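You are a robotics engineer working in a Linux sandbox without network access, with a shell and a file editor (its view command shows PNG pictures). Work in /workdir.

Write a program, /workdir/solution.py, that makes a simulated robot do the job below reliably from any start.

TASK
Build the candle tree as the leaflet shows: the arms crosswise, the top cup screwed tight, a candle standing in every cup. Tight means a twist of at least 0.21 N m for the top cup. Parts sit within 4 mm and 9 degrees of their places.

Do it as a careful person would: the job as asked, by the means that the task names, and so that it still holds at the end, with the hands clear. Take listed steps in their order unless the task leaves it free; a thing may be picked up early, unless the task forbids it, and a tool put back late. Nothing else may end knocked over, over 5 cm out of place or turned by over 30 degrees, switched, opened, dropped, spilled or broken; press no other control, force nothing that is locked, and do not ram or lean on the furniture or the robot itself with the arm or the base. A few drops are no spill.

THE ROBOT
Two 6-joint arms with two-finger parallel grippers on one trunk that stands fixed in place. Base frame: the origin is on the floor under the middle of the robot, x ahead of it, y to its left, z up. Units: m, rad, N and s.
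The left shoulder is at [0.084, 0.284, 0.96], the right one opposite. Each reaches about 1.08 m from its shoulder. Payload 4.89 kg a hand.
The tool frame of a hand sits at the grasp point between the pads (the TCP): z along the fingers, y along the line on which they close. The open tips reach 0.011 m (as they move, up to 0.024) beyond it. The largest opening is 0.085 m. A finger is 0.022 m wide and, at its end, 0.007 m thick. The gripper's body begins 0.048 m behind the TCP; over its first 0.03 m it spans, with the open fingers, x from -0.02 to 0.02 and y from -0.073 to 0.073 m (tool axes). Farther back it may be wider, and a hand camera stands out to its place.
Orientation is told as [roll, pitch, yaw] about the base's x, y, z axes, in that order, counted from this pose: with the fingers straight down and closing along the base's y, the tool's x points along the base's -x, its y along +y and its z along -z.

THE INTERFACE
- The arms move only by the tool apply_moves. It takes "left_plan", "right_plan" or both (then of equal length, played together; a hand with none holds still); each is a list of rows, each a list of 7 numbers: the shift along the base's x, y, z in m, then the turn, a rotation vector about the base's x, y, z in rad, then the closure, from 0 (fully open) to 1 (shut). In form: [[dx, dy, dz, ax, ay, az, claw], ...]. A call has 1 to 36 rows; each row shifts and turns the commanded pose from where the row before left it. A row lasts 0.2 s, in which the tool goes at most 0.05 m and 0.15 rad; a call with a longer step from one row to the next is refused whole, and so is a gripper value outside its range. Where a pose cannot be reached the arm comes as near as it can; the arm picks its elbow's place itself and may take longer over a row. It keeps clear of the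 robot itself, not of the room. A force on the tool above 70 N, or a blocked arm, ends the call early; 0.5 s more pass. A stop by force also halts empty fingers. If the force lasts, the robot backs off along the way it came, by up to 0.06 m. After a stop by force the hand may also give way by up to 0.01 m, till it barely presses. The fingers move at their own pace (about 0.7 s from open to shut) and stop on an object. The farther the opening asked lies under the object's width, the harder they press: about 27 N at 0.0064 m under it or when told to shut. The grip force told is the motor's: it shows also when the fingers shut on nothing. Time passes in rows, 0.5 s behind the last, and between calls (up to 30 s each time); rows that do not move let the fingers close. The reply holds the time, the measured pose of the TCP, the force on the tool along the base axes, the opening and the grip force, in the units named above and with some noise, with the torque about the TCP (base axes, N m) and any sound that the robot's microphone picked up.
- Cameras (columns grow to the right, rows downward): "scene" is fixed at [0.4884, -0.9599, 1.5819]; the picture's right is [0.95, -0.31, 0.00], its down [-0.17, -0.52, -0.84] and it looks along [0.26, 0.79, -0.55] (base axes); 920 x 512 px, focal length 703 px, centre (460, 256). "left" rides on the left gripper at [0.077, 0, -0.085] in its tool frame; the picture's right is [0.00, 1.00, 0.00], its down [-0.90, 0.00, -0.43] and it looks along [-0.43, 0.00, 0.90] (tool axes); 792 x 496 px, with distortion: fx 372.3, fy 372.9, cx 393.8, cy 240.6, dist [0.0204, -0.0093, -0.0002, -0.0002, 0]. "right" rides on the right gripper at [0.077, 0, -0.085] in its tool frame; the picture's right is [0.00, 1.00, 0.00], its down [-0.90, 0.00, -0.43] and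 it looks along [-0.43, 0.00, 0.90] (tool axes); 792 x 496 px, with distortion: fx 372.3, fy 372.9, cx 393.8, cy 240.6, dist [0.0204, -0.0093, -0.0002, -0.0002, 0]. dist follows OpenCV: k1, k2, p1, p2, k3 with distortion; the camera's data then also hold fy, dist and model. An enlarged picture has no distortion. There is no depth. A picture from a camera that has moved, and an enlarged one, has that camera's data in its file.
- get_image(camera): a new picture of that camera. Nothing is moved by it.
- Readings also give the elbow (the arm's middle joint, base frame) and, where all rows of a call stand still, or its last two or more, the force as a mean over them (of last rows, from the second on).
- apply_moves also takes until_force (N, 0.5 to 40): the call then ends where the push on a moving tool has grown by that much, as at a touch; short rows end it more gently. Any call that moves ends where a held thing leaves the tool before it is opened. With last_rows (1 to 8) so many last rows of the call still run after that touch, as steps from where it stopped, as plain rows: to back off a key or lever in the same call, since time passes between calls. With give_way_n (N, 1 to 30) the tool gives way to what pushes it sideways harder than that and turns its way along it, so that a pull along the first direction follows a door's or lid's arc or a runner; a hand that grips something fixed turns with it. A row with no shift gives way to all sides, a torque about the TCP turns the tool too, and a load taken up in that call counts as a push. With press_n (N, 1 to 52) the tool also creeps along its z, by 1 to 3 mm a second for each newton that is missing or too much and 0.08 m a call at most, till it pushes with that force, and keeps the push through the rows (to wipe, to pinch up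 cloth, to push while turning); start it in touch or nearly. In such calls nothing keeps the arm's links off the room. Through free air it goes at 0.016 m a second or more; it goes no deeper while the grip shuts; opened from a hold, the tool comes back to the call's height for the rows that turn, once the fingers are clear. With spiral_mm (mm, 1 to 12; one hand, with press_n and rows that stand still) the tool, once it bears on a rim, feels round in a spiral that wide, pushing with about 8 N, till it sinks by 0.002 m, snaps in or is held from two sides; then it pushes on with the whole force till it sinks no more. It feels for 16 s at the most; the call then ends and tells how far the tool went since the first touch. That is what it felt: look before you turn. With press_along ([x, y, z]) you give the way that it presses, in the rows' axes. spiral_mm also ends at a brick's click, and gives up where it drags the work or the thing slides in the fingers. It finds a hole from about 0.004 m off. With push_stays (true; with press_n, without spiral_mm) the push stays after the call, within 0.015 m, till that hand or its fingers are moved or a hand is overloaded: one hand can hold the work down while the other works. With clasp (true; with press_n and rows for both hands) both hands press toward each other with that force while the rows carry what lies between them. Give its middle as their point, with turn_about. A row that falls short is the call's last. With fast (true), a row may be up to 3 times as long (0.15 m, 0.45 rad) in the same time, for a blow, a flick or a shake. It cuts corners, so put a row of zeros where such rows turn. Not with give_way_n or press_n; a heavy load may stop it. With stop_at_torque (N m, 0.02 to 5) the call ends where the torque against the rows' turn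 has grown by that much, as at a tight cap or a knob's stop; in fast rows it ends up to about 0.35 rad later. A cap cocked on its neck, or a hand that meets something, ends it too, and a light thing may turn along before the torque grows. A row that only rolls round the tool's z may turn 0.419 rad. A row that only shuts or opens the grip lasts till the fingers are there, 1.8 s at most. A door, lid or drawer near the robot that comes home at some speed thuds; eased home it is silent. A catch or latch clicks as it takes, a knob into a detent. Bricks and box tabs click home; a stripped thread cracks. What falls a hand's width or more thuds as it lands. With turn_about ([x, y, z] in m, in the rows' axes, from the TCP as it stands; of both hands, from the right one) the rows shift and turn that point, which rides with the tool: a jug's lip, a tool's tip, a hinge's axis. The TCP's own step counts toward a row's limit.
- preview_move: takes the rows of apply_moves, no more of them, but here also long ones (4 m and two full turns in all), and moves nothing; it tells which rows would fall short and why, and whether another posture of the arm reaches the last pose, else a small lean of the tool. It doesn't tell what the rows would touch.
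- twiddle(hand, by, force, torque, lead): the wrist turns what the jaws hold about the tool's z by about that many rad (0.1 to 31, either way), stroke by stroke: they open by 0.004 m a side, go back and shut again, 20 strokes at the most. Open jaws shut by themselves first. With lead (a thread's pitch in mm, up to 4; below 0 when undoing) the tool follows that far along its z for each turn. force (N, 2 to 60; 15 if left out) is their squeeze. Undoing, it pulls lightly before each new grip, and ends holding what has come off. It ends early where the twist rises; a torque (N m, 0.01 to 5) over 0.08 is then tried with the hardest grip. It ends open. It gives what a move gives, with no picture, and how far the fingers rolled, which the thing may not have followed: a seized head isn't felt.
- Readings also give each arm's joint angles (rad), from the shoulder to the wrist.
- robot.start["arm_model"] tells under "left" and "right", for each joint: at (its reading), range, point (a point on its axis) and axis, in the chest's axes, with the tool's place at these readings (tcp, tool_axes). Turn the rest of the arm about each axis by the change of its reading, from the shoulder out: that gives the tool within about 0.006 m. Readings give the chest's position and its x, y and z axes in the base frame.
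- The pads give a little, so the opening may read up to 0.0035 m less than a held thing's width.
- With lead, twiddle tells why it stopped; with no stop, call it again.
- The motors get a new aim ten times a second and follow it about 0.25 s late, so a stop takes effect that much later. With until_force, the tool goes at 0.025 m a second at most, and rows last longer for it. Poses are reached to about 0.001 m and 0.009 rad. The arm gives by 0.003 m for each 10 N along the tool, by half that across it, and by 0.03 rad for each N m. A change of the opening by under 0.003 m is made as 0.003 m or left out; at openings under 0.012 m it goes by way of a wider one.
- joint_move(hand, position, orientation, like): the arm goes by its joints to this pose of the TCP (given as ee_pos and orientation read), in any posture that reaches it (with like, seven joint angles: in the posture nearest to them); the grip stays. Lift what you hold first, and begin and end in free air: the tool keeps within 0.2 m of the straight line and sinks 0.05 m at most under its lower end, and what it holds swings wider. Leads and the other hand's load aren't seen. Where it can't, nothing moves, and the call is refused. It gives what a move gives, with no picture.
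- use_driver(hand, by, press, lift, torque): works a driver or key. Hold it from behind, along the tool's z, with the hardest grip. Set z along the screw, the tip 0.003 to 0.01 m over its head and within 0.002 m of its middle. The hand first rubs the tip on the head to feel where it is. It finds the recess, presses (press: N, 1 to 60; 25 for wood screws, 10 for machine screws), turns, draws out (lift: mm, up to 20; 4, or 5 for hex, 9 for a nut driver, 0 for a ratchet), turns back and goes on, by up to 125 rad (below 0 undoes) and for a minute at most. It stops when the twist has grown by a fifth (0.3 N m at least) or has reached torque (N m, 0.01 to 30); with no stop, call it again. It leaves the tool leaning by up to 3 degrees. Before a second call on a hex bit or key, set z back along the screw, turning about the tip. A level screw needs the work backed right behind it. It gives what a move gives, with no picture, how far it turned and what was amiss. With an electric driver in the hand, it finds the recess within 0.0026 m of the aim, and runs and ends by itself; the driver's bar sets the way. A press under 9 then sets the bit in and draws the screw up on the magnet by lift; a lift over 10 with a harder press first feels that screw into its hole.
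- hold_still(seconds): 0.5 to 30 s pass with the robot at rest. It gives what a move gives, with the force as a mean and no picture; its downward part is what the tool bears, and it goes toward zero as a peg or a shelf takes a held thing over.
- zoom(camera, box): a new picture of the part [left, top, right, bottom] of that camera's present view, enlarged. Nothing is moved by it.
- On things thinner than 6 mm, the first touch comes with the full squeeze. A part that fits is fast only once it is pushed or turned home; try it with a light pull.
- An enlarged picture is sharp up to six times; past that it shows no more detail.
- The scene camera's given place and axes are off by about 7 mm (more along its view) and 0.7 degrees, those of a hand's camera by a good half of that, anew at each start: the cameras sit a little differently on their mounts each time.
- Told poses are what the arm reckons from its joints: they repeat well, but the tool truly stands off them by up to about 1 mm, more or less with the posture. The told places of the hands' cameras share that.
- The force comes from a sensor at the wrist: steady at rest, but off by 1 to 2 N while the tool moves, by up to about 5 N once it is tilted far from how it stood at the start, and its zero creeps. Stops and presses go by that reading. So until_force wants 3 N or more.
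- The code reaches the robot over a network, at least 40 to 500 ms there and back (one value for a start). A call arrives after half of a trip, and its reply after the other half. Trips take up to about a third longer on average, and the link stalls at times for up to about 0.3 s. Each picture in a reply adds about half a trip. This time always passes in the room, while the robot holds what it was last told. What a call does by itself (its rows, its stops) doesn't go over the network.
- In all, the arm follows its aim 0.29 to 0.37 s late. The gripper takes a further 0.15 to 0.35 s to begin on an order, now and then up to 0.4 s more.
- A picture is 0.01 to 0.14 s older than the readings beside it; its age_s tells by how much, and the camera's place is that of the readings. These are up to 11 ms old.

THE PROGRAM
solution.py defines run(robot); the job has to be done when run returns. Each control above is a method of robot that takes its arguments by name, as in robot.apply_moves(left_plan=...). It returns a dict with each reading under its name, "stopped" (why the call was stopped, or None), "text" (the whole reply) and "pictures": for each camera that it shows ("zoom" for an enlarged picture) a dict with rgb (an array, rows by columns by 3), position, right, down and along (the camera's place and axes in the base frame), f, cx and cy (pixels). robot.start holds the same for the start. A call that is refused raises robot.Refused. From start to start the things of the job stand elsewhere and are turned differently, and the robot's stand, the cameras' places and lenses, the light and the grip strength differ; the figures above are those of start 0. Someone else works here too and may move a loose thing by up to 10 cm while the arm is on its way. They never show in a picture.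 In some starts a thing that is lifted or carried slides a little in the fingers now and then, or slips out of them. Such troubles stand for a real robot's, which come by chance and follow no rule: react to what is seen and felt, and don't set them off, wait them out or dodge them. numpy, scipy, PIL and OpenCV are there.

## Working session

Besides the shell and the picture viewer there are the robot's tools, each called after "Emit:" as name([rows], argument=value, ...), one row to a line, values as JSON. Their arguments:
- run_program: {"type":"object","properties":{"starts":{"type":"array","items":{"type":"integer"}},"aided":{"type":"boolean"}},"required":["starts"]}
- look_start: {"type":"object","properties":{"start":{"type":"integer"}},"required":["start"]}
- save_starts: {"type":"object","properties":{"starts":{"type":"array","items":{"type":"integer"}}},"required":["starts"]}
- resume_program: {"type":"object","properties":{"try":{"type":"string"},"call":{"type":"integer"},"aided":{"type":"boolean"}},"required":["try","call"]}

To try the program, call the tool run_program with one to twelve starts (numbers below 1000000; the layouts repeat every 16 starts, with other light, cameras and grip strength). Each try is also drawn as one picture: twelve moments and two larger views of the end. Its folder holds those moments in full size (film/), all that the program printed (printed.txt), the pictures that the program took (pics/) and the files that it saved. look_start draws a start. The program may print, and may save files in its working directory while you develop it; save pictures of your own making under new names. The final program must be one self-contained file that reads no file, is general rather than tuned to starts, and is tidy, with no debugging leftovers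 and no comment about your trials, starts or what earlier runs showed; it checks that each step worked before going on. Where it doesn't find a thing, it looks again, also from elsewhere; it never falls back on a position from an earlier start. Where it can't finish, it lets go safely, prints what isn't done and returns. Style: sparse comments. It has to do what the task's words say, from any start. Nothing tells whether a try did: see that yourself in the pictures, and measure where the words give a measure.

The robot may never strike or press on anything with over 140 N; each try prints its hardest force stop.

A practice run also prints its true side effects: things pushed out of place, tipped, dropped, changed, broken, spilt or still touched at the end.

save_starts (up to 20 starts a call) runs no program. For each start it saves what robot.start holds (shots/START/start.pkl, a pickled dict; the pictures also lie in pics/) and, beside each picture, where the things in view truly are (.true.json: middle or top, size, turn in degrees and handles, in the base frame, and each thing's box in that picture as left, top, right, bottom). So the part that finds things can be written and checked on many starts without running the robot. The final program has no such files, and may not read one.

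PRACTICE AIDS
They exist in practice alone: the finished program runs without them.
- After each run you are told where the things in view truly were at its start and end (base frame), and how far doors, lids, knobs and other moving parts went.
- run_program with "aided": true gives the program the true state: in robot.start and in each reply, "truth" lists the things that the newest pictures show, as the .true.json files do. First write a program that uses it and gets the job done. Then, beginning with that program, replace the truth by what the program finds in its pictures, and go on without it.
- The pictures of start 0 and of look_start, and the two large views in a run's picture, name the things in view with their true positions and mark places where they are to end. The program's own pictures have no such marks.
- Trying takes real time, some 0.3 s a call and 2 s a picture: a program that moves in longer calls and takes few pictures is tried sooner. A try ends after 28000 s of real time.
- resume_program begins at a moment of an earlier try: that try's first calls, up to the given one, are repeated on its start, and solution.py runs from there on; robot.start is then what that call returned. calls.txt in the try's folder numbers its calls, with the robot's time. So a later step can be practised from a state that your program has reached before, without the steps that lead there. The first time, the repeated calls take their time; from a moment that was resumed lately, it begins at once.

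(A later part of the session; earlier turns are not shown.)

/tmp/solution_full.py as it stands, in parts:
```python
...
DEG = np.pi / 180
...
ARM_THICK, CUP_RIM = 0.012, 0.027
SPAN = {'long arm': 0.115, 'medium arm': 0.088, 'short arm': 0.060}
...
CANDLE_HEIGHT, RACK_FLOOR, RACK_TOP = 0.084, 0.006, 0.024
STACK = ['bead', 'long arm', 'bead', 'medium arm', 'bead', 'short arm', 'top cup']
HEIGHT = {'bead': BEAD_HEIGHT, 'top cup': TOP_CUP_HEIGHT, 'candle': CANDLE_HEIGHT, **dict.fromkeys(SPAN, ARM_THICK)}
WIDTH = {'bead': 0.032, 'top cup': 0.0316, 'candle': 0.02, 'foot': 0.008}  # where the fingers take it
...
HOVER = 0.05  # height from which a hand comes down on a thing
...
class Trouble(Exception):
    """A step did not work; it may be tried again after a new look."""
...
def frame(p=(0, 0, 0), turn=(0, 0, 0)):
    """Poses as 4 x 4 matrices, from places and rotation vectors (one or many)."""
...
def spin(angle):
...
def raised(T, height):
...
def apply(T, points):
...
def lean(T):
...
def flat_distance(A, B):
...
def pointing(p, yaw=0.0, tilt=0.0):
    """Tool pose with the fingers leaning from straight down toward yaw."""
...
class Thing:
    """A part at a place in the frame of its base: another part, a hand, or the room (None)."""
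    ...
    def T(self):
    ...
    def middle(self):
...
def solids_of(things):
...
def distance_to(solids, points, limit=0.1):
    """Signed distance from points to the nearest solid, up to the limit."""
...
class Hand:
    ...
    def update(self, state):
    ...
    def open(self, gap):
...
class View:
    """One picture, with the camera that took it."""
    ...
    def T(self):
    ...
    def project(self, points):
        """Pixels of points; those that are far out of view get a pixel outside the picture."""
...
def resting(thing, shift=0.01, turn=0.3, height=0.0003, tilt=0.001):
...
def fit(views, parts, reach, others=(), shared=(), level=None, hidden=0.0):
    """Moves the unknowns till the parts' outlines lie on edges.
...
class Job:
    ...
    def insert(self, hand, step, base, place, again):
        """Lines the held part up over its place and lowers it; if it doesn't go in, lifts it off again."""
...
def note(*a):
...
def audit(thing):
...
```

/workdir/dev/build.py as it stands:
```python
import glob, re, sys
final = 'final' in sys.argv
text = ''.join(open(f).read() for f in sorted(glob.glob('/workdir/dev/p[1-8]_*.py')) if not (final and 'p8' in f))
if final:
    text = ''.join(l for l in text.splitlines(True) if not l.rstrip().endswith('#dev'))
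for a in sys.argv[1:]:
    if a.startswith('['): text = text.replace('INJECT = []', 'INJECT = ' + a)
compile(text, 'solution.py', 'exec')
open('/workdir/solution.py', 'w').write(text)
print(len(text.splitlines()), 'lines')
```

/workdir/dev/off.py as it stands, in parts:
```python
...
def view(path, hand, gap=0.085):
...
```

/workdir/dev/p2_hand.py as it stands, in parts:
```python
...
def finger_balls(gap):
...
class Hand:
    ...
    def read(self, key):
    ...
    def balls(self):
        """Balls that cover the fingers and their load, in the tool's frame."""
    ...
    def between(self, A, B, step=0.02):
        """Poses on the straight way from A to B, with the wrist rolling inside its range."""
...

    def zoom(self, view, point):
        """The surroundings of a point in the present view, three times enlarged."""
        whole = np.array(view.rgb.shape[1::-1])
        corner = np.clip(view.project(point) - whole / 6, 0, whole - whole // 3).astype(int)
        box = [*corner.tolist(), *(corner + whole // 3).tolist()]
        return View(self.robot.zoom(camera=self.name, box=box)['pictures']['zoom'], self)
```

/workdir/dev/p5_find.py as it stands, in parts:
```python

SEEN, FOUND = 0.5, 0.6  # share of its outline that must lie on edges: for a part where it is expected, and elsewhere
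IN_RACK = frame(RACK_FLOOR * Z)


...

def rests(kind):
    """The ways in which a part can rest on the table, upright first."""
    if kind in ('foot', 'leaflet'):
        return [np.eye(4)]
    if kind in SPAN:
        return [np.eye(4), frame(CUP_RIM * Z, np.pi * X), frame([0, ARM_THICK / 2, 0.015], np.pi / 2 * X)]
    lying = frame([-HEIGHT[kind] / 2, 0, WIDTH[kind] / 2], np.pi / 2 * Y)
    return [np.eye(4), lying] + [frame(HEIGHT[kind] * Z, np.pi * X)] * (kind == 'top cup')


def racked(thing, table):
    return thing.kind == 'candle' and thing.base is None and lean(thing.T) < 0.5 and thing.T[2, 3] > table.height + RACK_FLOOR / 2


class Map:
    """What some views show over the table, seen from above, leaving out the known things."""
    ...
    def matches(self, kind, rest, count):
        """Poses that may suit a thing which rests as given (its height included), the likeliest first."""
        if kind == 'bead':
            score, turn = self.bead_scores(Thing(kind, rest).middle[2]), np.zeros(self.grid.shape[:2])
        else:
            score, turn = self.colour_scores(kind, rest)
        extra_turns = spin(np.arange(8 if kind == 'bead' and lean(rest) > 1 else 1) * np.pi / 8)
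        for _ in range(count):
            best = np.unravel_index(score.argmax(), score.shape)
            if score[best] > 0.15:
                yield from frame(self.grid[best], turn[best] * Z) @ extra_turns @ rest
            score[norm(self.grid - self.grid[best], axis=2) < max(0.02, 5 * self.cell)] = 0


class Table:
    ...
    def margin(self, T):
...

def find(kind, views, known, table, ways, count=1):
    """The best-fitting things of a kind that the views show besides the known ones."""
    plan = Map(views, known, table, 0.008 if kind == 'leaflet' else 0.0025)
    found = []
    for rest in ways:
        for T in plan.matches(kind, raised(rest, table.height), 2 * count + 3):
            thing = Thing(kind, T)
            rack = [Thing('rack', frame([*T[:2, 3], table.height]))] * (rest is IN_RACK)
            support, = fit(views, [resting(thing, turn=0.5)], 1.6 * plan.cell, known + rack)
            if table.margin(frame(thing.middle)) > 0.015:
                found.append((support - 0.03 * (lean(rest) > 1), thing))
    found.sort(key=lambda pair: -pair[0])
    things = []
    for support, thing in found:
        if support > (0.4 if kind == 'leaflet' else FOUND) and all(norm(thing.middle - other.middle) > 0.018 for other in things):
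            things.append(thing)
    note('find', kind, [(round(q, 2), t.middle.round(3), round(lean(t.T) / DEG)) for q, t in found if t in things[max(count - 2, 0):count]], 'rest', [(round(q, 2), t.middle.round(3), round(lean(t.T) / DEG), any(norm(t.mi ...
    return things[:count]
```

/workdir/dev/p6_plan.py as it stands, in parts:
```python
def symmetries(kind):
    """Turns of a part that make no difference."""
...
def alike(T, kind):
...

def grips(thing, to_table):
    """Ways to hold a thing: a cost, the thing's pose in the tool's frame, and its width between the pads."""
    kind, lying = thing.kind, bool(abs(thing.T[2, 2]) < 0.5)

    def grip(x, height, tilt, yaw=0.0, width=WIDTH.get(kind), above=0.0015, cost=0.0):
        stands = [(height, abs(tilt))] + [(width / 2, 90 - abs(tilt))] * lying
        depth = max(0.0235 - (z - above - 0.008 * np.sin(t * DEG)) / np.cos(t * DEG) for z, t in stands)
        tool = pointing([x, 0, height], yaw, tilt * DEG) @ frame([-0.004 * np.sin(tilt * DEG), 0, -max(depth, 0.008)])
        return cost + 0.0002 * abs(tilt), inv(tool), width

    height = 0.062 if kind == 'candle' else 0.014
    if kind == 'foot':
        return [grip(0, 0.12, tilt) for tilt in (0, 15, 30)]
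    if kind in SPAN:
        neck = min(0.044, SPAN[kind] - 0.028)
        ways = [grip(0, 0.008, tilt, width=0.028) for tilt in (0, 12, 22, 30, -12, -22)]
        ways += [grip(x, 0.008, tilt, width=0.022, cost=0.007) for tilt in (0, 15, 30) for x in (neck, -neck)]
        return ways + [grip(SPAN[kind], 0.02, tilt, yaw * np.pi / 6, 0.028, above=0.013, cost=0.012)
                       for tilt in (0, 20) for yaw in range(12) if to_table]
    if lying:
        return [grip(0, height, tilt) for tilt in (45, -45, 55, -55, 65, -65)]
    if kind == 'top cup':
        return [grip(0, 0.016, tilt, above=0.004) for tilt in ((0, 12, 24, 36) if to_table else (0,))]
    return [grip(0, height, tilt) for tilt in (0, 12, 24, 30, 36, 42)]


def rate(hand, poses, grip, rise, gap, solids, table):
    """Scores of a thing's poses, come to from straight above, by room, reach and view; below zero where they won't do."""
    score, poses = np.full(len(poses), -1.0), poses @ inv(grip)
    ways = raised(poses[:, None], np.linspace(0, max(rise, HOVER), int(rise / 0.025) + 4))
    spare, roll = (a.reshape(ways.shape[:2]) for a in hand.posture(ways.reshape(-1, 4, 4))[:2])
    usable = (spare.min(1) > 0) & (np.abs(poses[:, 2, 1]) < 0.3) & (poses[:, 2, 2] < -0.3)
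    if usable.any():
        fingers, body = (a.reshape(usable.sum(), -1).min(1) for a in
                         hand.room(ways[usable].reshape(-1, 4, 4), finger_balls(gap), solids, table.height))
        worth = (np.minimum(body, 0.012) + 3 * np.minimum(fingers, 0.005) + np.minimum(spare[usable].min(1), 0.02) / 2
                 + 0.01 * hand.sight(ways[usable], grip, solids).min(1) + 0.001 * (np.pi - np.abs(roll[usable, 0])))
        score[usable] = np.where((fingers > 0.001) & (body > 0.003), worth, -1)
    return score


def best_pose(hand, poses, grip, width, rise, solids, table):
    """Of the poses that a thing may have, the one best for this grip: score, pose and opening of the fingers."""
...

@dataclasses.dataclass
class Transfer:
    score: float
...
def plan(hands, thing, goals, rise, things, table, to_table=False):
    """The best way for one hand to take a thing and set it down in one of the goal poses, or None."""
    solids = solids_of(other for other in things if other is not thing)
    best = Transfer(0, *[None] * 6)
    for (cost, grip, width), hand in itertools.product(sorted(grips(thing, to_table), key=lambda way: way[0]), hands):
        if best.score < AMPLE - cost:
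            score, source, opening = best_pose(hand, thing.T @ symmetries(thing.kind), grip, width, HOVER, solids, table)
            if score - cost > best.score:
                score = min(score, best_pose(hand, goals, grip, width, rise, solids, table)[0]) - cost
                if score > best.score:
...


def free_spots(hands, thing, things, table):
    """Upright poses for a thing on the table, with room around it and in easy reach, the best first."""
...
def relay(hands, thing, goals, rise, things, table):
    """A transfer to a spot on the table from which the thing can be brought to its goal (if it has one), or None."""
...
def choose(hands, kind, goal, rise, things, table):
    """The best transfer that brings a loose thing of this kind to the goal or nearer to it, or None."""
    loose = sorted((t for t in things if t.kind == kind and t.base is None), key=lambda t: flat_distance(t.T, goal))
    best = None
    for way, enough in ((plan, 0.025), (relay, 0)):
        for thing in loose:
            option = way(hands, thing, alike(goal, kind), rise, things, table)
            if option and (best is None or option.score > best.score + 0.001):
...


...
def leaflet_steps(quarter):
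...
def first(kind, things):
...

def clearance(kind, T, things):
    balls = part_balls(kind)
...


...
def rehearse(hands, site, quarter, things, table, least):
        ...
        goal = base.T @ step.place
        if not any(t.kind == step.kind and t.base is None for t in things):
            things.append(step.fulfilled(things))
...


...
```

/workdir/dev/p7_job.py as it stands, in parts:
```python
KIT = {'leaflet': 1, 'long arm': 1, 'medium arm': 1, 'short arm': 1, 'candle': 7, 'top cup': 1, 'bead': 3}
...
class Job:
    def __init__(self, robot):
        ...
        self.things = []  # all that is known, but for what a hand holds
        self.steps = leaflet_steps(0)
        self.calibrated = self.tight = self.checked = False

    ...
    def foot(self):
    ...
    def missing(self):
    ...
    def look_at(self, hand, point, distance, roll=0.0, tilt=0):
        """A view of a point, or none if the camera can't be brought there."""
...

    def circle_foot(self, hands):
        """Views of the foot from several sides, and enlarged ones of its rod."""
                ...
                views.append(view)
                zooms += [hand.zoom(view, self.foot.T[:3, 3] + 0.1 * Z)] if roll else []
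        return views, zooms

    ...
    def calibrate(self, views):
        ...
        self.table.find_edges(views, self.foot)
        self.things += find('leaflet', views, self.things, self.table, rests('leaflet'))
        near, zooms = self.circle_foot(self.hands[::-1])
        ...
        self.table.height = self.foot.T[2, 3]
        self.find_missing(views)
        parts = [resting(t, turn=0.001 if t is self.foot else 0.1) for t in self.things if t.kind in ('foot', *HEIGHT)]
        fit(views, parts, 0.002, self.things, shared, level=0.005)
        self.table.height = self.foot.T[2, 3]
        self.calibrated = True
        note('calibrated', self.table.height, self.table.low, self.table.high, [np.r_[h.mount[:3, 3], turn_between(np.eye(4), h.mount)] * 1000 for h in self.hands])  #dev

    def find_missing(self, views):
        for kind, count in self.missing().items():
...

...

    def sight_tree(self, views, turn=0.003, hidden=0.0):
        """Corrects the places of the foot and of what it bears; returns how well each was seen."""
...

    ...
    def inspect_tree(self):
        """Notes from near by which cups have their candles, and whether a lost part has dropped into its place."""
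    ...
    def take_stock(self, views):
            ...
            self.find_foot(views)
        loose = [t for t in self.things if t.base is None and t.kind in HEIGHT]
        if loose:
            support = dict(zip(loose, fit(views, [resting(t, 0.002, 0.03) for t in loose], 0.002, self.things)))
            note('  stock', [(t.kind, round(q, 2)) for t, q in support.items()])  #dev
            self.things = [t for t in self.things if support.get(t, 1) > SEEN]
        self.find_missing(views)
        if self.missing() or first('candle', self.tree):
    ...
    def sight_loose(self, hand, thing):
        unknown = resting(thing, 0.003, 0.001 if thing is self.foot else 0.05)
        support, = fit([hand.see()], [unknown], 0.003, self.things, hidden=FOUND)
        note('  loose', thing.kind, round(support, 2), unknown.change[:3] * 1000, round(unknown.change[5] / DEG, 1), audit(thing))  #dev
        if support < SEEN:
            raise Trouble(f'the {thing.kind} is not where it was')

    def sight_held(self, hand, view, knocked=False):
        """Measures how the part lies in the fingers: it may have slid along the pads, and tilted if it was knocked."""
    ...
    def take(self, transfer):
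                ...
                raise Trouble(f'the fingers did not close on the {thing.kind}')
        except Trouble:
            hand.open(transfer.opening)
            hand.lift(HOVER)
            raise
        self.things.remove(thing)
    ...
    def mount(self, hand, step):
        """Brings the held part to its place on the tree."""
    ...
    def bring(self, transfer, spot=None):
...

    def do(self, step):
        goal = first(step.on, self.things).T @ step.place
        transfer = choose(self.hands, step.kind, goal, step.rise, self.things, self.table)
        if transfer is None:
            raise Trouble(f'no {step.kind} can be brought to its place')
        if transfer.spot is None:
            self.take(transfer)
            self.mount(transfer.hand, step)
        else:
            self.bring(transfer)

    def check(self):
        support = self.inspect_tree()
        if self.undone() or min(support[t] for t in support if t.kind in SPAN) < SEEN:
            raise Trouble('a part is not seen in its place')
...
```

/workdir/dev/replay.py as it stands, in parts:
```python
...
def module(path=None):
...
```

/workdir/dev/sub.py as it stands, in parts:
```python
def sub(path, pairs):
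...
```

```bash
cd /workdir && cat > /tmp/t14.py <<'EOF'
import sys; sys.path.insert(0,'/workdir/dev')
from replay import *
g = module(); globals().update({k: v for k, v in g.items() if not k.startswith('__')})
TRUE = {60: ([0.716, 0.082], 58), 48: ([1.105, 0.496], 90), 53: ([0.825, 0.313], 58), 56: ([0.883, 0.403], 90), 57: ([0.901, 0.244], 90), 58: ([0.822, -0.152], 67)}
class H: pass
def unpack(d):
    v = View.__new__(View); v.__dict__.update(d); v.hand = H(); v.hand.mount, v.hand.wood = d['mount'], d['wood']; return v
def axis(t):
    z = t.T[:3, 2] * np.sign(t.T[2, 2]); return round(np.arctan2(z[1], z[0]) / DEG), round(np.arccos(z[2]) / DEG)
for s in TRUE:
    print('==', s, TRUE[s][1])
    for what, views, things, table, truth in pickle.load(open(f'/tmp/bead{s}.pkl', 'rb')):
        views = [unpack(v) for v in views]
        p = np.r_[TRUE[s][0], table['height']]
        known = [Thing(k, T) for k, T in things if norm(T[:2, 3] - p[:2]) > 0.03 or k != 'bead']
        res = []
        t0 = time.process_time()
        for a, n in ((0, 1), (62, 12), (90, 6)):
            for yaw in np.arange(n) * 30:
                t = Thing('bead', frame(p + [0.001, -0.001, 0.0163 if a else 0.014], yaw * DEG * Z) @ frame(turn=a * DEG * Y) @ frame(-0.014 * Z))
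                q, = fit(views, [resting(t, turn=0.5, tilt=0.2 if a else 0.001)], 0.004, known)
                res.append((round(q, 2), axis(t)))
        res.sort(reverse=True)
        print(what, res[:4], 'next', next((r for r in res if abs((r[1][0] - res[0][1][0] + 90) % 180 - 90) > 15 or abs(r[1][1] - res[0][1][1]) > 15), None), round(time.process_time() - t0, 1))
EOF
python /tmp/t14.py
```

```text
== 60 58
scan [(0.7, (-80, 60)), (0.69, (-80, 59)), (0.69, (-81, 59)), (0.68, (-82, 60))] next (0.65, (111, 88)) 0.9
scan [(0.72, (-80, 61)), (0.72, (-81, 60)), (0.71, (-81, 61)), (0.69, (-87, 62))] next (0.62, (-1, 80)) 0.9
scan [(0.72, (-73, 68)), (0.71, (-71, 68)), (0.7, (79, 61)), (0.69, (77, 61))] next (0.7, (79, 61)) 0.7
scan [(0.72, (-80, 59)), (0.72, (-80, 59)), (0.67, (114, 87)), (0.65, (152, 82))] next (0.67, (114, 87)) 0.9
hover [(0.7, (-81, 59)), (0.64, (-115, 75)), (0.63, (-63, 78)), (0.63, (-89, 80))] next (0.64, (-115, 75)) 0.2
hover [(0.69, (-80, 58)), (0.64, (-105, 73)), (0.63, (-136, 72)), (0.62, (-65, 69))] next (0.64, (-105, 73)) 0.2
hover [(0.66, (-80, 58)), (0.6, (-72, 56)), (0.59, (126, 69)), (0.59, (103, 77))] next (0.59, (126, 69)) 0.2
== 48 90
scan [(0.73, (13, 89)), (0.73, (13, 89)), (0.71, (15, 70)), (0.71, (6, 69))] next (0.71, (15, 70)) 0.7
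scan [(0.0, (180, 62)), (0.0, (150, 90)), (0.0, (150, 62)), (0.0, (120, 90))] next (0.0, (150, 90)) 0.2
scan [(0.69, (9, 67)), (0.69, (-165, 88)), (0.69, (-166, 88)), (0.68, (8, 68))] next (0.69, (-165, 88)) 0.4
scan [(0.72, (13, 89)), (0.72, (13, 89)), (0.72, (10, 67)), (0.71, (7, 68))] next (0.72, (10, 67)) 0.7
hover [(0.69, (13, 90)), (0.68, (13, 90)), (0.65, (23, 56)), (0.64, (20, 56))] next (0.65, (23, 56)) 0.3
hover [(0.67, (-167, 89)), (0.63, (151, 87)), (0.63, (20, 79)), (0.62, (150, 63))] next (0.63, (151, 87)) 0.2
hover [(0.7, (13, 90)), (0.7, (13, 90)), (0.64, (22, 58)), (0.63, (9, 61))] next (0.64, (22, 58)) 0.2
== 53 58
scan [(0.69, (126, 56)), (0.69, (126, 56)), (0.61, (96, 88)), (0.61, (80, 89))] next (0.61, (96, 88)) 1.1
scan [(0.66, (125, 60)), (0.64, (124, 60)), (0.6, (130, 85)), (0.6, (-31, 58))] next (0.6, (130, 85)) 1.1
scan [(0.68, (124, 59)), (0.67, (124, 59)), (0.61, (107, 78)), (0.6, (105, 78))] next (0.61, (107, 78)) 1.0
scan [(0.68, (126, 56)), (0.68, (126, 56)), (0.61, (-5, 77)), (0.6, (94, 49))] next (0.61, (-5, 77)) 1.1
hover [(0.62, (124, 59)), (0.53, (119, 82)), (0.53, (100, 76)), (0.53, (55, 63))] next (0.53, (119, 82)) 0.2
hover [(0.64, (124, 59)), (0.54, (107, 78)), (0.53, (166, 65)), (0.53, (110, 78))] next (0.54, (107, 78)) 0.3
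hover [(0.64, (124, 59)), (0.55, (60, 72)), (0.54, (112, 79)), (0.53, (105, 77))] next (0.55, (60, 72)) 0.2
== 56 90
scan [(0.77, (49, 90)), (0.77, (49, 90)), (0.77, (-129, 89)), (0.76, (49, 90))] next (0.72, (34, 72)) 1.1
scan [(0.78, (-130, 88)), (0.78, (-130, 88)), (0.78, (-131, 89)), (0.77, (52, 86))] next (0.68, (83, 89)) 0.8
scan [(0.76, (-131, 88)), (0.76, (-132, 88)), (0.75, (-132, 88)), (0.75, (-132, 88))] next (0.72, (-5, 71)) 0.8
scan [(0.76, (49, 90)), (0.76, (-129, 89)), (0.75, (-131, 90)), (0.74, (-130, 90))] next (0.69, (31, 74)) 1.2
== 57 90
scan [(0.65, (21, 58)), (0.65, (11, 62)), (0.64, (0, 63)), (0.63, (33, 58))] next (0.64, (0, 63)) 1.1
scan [(0.67, (135, 88)), (0.66, (135, 88)), (0.66, (134, 88)), (0.6, (-17, 71))] next (0.6, (-17, 71)) 1.2
scan [(0.67, (-45, 89)), (0.67, (-46, 90)), (0.67, (-46, 90)), (0.66, (134, 90))] next (0.58, (117, 86)) 1.2
scan [(0.62, (32, 62)), (0.62, (26, 61)), (0.62, (6, 68)), (0.62, (-2, 62))] next (0.62, (6, 68)) 1.1
hover [(0.66, (134, 90)), (0.66, (134, 90)), (0.66, (134, 89)), (0.63, (-45, 87))] next (0.52, (-31, 70)) 0.3
hover [(0.69, (134, 90)), (0.67, (134, 89)), (0.62, (-46, 89)), (0.53, (16, 62))] next (0.53, (16, 62)) 0.2
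hover [(0.67, (134, 90)), (0.64, (-46, 86)), (0.63, (-46, 88)), (0.51, (-25, 74))] next (0.51, (-25, 74)) 0.2
== 58 67
scan [(0.73, (-175, 66)), (0.72, (-175, 66)), (0.67, (-29, 78)), (0.67, (-178, 79))] next (0.67, (-29, 78)) 1.0
scan [(0.68, (-175, 65)), (0.64, (-38, 76)), (0.64, (-38, 74)), (0.64, (-91, 84))] next (0.64, (-38, 76)) 1.1
scan [(0.7, (-175, 67)), (0.7, (-175, 67)), (0.7, (-176, 66)), (0.64, (-27, 73))] next (0.64, (-27, 73)) 1.1
scan [(0.72, (-175, 66)), (0.72, (-175, 66)), (0.68, (-172, 81)), (0.67, (-26, 79))] next (0.67, (-26, 79)) 1.0
hover [(0.64, (-175, 67)), (0.62, (-67, 64)), (0.62, (-98, 77)), (0.61, (-25, 80))] next (0.62, (-67, 64)) 0.2
hover [(0.62, (-176, 68)), (0.61, (-166, 74)), (0.58, (149, 75)), (0.58, (15, 89))] next (0.58, (149, 75)) 0.2
hover [(0.66, (-174, 67)), (0.63, (-66, 64)), (0.61, (67, 84)), (0.61, (-99, 82))] next (0.63, (-66, 64)) 0.2
```

```bash
cd /workdir && python - <<'EOF'
exec(open('dev/sub.py').read())
# ---- finding
sub('p5_find.py', [("SEEN, FOUND = 0.5, 0.6  # share of its outline that must lie on edges: for a part where it is expected, and elsewhere\nIN_RACK = frame(RACK_FLOOR * Z)\n",
 "# Share of its outline that must lie on edges: for a part to be worth a closer look, where it is expected, and elsewhere.\nMAYBE, SEEN, FOUND = 0.45, 0.5, 0.6\n")])
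between('p5_find.py', "def rests(kind):", "def racked(", '''def laid(kind, slope=90):
    """The pose of a round part on its side."""
    return frame(WIDTH[kind] / 2 * Z, slope * DEG * Y) @ frame(-HEIGHT[kind] / 2 * Z)


def rests(kind):
    """The ways in which a part may come to rest, on the table or on something else."""
    if kind in SPAN:
        return [frame(), frame(0.01 * Z), frame(CUP_RIM * Z, np.pi * X), frame([0, ARM_THICK / 2, 0.015], np.pi / 2 * X)]
    if kind == 'candle':
        return [frame(), frame(RACK_TOP * Z), *raised(laid(kind), np.array([0, 0.5, 1]) * RACK_TOP)]
    return [frame(), laid(kind), laid(kind, 62 if kind == 'bead' else 180)]


def askew(thing, table):
    return lean(thing.T) > 0.02 or thing.T[2, 3] > table.height + RACK_FLOOR + 0.002


''')
sub('p5_find.py', [("extra_turns = spin(np.arange(8 if kind == 'bead' and lean(rest) > 1 else 1) * np.pi / 8)", "extra_turns = spin(np.arange(12 if kind == 'bead' and lean(rest) > 1 else 1) * np.pi / 6)")])
between('p5_find.py', "def find(kind", None, '''def guess(kind, views, known, table, ways, count):
    """Things of a kind that the views may show besides the known ones."""
    plan = Map(views, known, table, 0.008 if kind == 'leaflet' else 0.0025)
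    return [Thing(kind, T) for rest in ways for T in plan.matches(kind, raised(rest, table.height), 2 * count + 3)]


def sift(guesses, views, known, table, least, reach=0.004):
    """Fits the guesses; returns the best one for each place where one fits well enough, the best first."""
    supports, things = {}, []
    for thing in guesses:
        rack = [Thing('rack', frame([*thing.T[:2, 3], table.height]))] * bool(racked(thing, table))
        slack = {'height': 0.01, 'tilt': 0.2} if askew(thing, table) else {}
        supports[thing] = fit(views, [resting(thing, turn=0.5, **slack)], reach, known + rack)[0] - 0.03 * bool(slack)
    for thing in sorted(guesses, key=supports.get, reverse=True):
        if supports[thing] > least and table.margin(frame(thing.middle)) > 0.005 and not any(same_place(thing, t) for t in things):
            things.append(thing)
    if guesses: note('find', guesses[0].kind, [(round(supports[t], 2), t.middle.round(3), round(lean(t.T) / DEG)) for t in things], 'rest', [(round(supports[t], 2), t.middle.round(3), round(lean(t.T) / DEG)) for t in sorted(guesses, key=supports.get, reverse=True) if t not in things and all(not same_place(t, o) or np.abs(t.T[:3, 2] @ o.T[:3, 2]) < 0.96 for o in things)][:2], audit(things[0]) if things else '')  #dev
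    return things


def same_place(a, b):
    return norm(a.middle - b.middle) < 0.018


def find(kind, views, known, table, count=1):
    """The things of a kind that the views show standing upright, candles in their rack."""
    guesses = guess(kind, views, known, table, [frame(RACK_FLOOR * (kind == 'candle') * Z)], count)
    return sift(guesses, views, known, table, *((0.4, 0.013) if kind == 'leaflet' else (FOUND,)))[:count]
''')
# ---- planning
between('p6_plan.py', "def grips(thing, to_table):", "def rate(", '''def fallen(thing):
    return thing.kind in WIDTH and abs(thing.T[2, 2]) < 0.8


def grips(thing, to_table):
    """Ways to hold a thing: a cost, the thing's pose in the tool's frame, and its width between the pads."""
    kind = thing.kind

    def depth(height, tilt, corner):
        """How near the fingertips a point at this height must lie for them to stay off the ground."""
        return max(0.0235 - (height - corner * np.sin(abs(tilt) * DEG)) / np.cos(tilt * DEG), 0.008)

    def grip(x, height, tilt, yaw=0.0, width=WIDTH.get(kind), above=0.0015, cost=0.0):
        shift = frame([-0.004 * np.sin(tilt * DEG), 0, -depth(height - above, tilt, 0.008)])
        return cost + 0.0002 * abs(tilt), inv(pointing([x, 0, height], yaw, tilt * DEG) @ shift), width

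    def fallen_grip(height, tilt, slope):
        deep = max(depth(WIDTH[kind] / 2 - 0.002, slope - abs(tilt), 0.011), depth(height - 0.0015, min(abs(tilt), 65), 0.011))
        return 0.0002 * abs(tilt), inv(pointing([0, 0, height], 0, tilt * DEG) @ frame(-deep * Z)), WIDTH[kind]

    height = 0.062 if kind == 'candle' else 0.014
    if kind == 'foot':
        return [grip(0, 0.12, tilt) for tilt in (0, 15, 30)]
    if kind in SPAN:
        neck = min(0.044, SPAN[kind] - 0.028)
        ways = [grip(0, 0.008, tilt, width=0.028) for tilt in (0, 12, 22, 30, -12, -22)]
        ways += [grip(x, 0.008, tilt, width=0.022, cost=0.007) for tilt in (0, 15, 30) for x in (neck, -neck)]
        return ways + [grip(SPAN[kind], 0.02, tilt, yaw * np.pi / 6, 0.028, above=0.013, cost=0.012)
                       for tilt in (0, 20) for yaw in range(12) if to_table]
    if fallen(thing):
        slope = np.arccos(abs(thing.T[2, 2])) / DEG
        return [fallen_grip(min(height, 0.05), sign * tilt, slope) for tilt in (36, 45, 55, 65, 90) for sign in (1, -1)]
    if kind == 'top cup':
        return [grip(0, 0.016, tilt, above=0.004) for tilt in ((0, 12, 24, 36) if to_table else (0,))]
    return [grip(0, height, tilt) for tilt in (0, 12, 24, 30, 36, 42)]


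''')
sub('p6_plan.py', [("    usable = (spare.min(1) > 0) & (np.abs(poses[:, 2, 1]) < 0.3) & (poses[:, 2, 2] < -0.3)\n",
 "    lowest = (apply(poses, balls[:, :3])[..., 2] - balls[:, 3]).min(1) - table.height\n    usable = (spare.min(1) > 0) & (lowest > -0.001) & (np.abs(poses[:, 2, 1]) < 0.25) & (poses[:, 2, 2] < -0.3)\n"),
 ("score, poses = np.full(len(poses), -1.0), poses @ inv(grip)", "score, poses, balls = np.full(len(poses), -1.0), poses @ inv(grip), finger_balls(gap)"),
 ("reshape(-1, 4, 4), finger_balls(gap), solids", "reshape(-1, 4, 4), balls, solids"),
 ("    best = Transfer(0, *[None] * 6)\n", "    sources = thing.T @ spin(np.arctan2(thing.T[2, 1], thing.T[2, 0]) * fallen(thing)) @ symmetries(thing.kind)\n    best = Transfer(0, *[None] * 6)\n"),
 ("best_pose(hand, thing.T @ symmetries(thing.kind), grip", "best_pose(hand, sources, grip"),
 ("@dataclasses.dataclass\nclass Step:", '''def make_way(hands, thing, things, table):
    """A transfer that may help to get at a thing, or None: it is laid another way round, or a neighbour is set aside."""
    kind, others = thing.kind, [other for other in things if other is not thing]
    for spot in itertools.islice(free_spots(hands, thing, things, table), 3 * fallen(thing)):
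        for lying in spot @ spin(np.arange(6) * np.pi / 3) @ laid(kind):
            transfer = plan(hands, thing, alike(lying, kind), HOVER, things, table)
            if transfer and plan(hands, Thing(kind, lying), alike(spot, kind), HOVER, others, table):
                return dataclasses.replace(transfer, spot=lying)
    gaps = {t: clearance(kind, thing.T, [t]) for t in others if t.kind in STACK and t.base is None}
    transfers = (relay(hands, t, None, 0, things, table) for t in sorted(gaps, key=gaps.get) if gaps[t] < 0.05)
    return next(filter(None, transfers), None)


@dataclasses.dataclass
class Step:'''),
 ("    loose = sorted((t for t in things if t.kind == kind and t.base is None), key=lambda t: flat_distance(t.T, goal))\n    best = None\n", "    best = None\n"),
 ("        for thing in loose:\n", "        for thing in sorted(loose(kind, things), key=lambda t: flat_distance(t.T, goal)):\n"),
 ("if not any(t.kind == step.kind and t.base is None for t in things):", "if not loose(step.kind, things):"),
 ("def clearance(kind", "def loose(kind, things):\n    return [thing for thing in things if thing.kind == kind and thing.base is None]\n\n\ndef clearance(kind"),
])
# ---- job
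sub('p7_job.py', [("self.things += find('leaflet', views, self.things, self.table, rests('leaflet'))", "self.find_standing(views, ['leaflet'])"),
 ("        self.find_missing(views)\n        parts = [resting(t, turn=0.001", "        self.find_standing(views, KIT)\n        parts = [resting(t, turn=0.001"),
 ("""        loose = [t for t in self.things if t.base is None and t.kind in HEIGHT]
        if loose:
            support = dict(zip(loose, fit(views, [resting(t, 0.002, 0.03) for t in loose], 0.002, self.things)))
""", """        parts = [t for kind in HEIGHT for t in loose(kind, self.things)]
        if parts:
            support = dict(zip(parts, fit(views, [resting(t, 0.002, 0.03) for t in parts], 0.002, self.things)))
"""),
 ("""        self.find_missing(views)
        if self.missing() or first('candle', self.tree):
            self.inspect_tree()
            self.find_missing(views)
""", """        if first('candle', self.tree):
            self.inspect_tree()
        self.find_missing(views)
        if self.missing():
            self.inspect_tree()
"""),
 ("""        unknown = resting(thing, 0.003, 0.001 if thing is self.foot else 0.05)
""", """        unknown = resting(thing, 0.003, 0.001 if thing is self.foot else 0.05, tilt=0.05 if askew(thing, self.table) else 0.001)
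"""),
 ("""            raise Trouble(f'the {thing.kind} is not where it was')

    def sight_held""", """            self.doubted.add(thing)
            raise Trouble(f'the {thing.kind} is not where it was')

    def sight_held"""),
 ("self.things = [t for t in self.things if support.get(t, 1) > SEEN]\n        if first", "self.things = [t for t in self.things if t not in support or support[t] > SEEN and t not in self.doubted]\n        if first"),
 ("        self.steps = leaflet_steps(0)\n", "        self.doubted = set()  # things that were not as expected from near\n        self.steps = leaflet_steps(0)\n"),
 ("""        except Trouble:
            hand.open(transfer.opening)
""", """        except Trouble:
            self.doubted.add(thing)
            hand.open(transfer.opening)
"""),
])
between('p7_job.py', "    def find_missing(self, views):", "    def sight_tree(", '''    def find_standing(self, views, kinds):
        for kind, count in self.missing().items():
            if kind in kinds:
                self.things += find(kind, views, [t for t in self.things if t.kind != 'rack'], self.table, count)
        # The rack is told by the candles that stand in it.
        feet = np.array([t.T[:3, 3] for t in self.things if racked(t, self.table)])
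        rack = loose('rack', self.things)
        if len(feet) and distance_to(solids_of(rack), feet).max() > -0.003 or len(feet) == KIT['candle']:
            middle, (length, width), turn = cv2.minAreaRect(np.float32(feet[:, :2]))
            self.things = [t for t in self.things if t not in rack]
            self.things.append(Thing('rack', frame([*middle, self.table.height], (turn + 90 * (length < width)) * DEG * Z)))

    def find_missing(self, views):
        """Looks for parts that were moved or dropped, and then from near to see how they lie."""
        self.find_standing(views, ['leaflet', 'candle'])
        for kind, count in self.missing().items():
            guesses = guess(kind, views, self.things, self.table, rests(kind), count) if kind in HEIGHT else []
            for likely in sift(guesses, views, self.things, self.table, MAYBE)[:count + 2]:
                if kind in self.missing():
                    near = self.look_closely(likely.middle) or views
                    self.things += sift([g for g in guesses if same_place(g, likely)], near, self.things, self.table,
                                        FOUND if near is views else SEEN, 0.003)[:1]

''')
sub('p7_job.py', [("    def circle_foot(self, hands):", '''    def look_closely(self, point):
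        hand = self.hands[int(point[1] < 0)]
        return [hand.zoom(view, point, 0.5) for roll in (-1, 1) for view in self.look_at(hand, point, 0.26, roll)]

    def circle_foot(self, hands):'''),
 ("hand.zoom(view, self.foot.T[:3, 3] + 0.1 * Z)", "hand.zoom(view, self.foot.T[:3, 3] + 0.1 * Z, 1 / 3)")])
between('p2_hand.py', "    def zoom(self, view, point):", None, '''    def zoom(self, view, point, share):
        """The surroundings of a point, enlarged from so large a share of the present view."""
        whole = np.array(view.rgb.shape[1::-1])
        size = (share * whole).astype(int)
        corner = np.clip(view.project(point) - size / 2, 0, whole - size).astype(int)
        return View(self.robot.zoom(camera=self.name, box=[*corner.tolist(), *(corner + size).tolist()])['pictures']['zoom'], self)
''')
between('p7_job.py', "    def do(self, step):", "    def check(self):", '''    def do(self, step):
        for _ in range(5):
            goal = first(step.on, self.things).T @ step.place
            helps = (make_way(self.hands, thing, self.things, self.table) for thing in loose(step.kind, self.things))
            transfer = choose(self.hands, step.kind, goal, step.rise, self.things, self.table) or next(filter(None, helps), None)
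            if transfer is None:
                break
            if transfer.spot is None:
                self.take(transfer)
                return self.mount(transfer.hand, step)
            self.bring(transfer)
        raise Trouble(f'no {step.kind} can be brought to its place')

''')
EOF
grep -n "IN_RACK\|find_racked\|rests(" dev/p[1-8]*.py; python dev/build.py "[('bead',3),('arm',3),('cup',1),('candle',3),('candle',7)]"; python /tmp/t12.py > /tmp/plan_new2.txt; diff <(cut -d' ' -f1- /tmp/plan_new.txt | sed 's/ [0-9]*s / /') <(sed 's/ [0-9]*s / /' /tmp/plan_new2.txt)
```

```text
dev/p5_find.py:40:def rests(kind):
dev/p7_job.py:133:            guesses = guess(kind, views, self.things, self.table, rests(kind), count) if kind in HEIGHT else []
1701 lines
```

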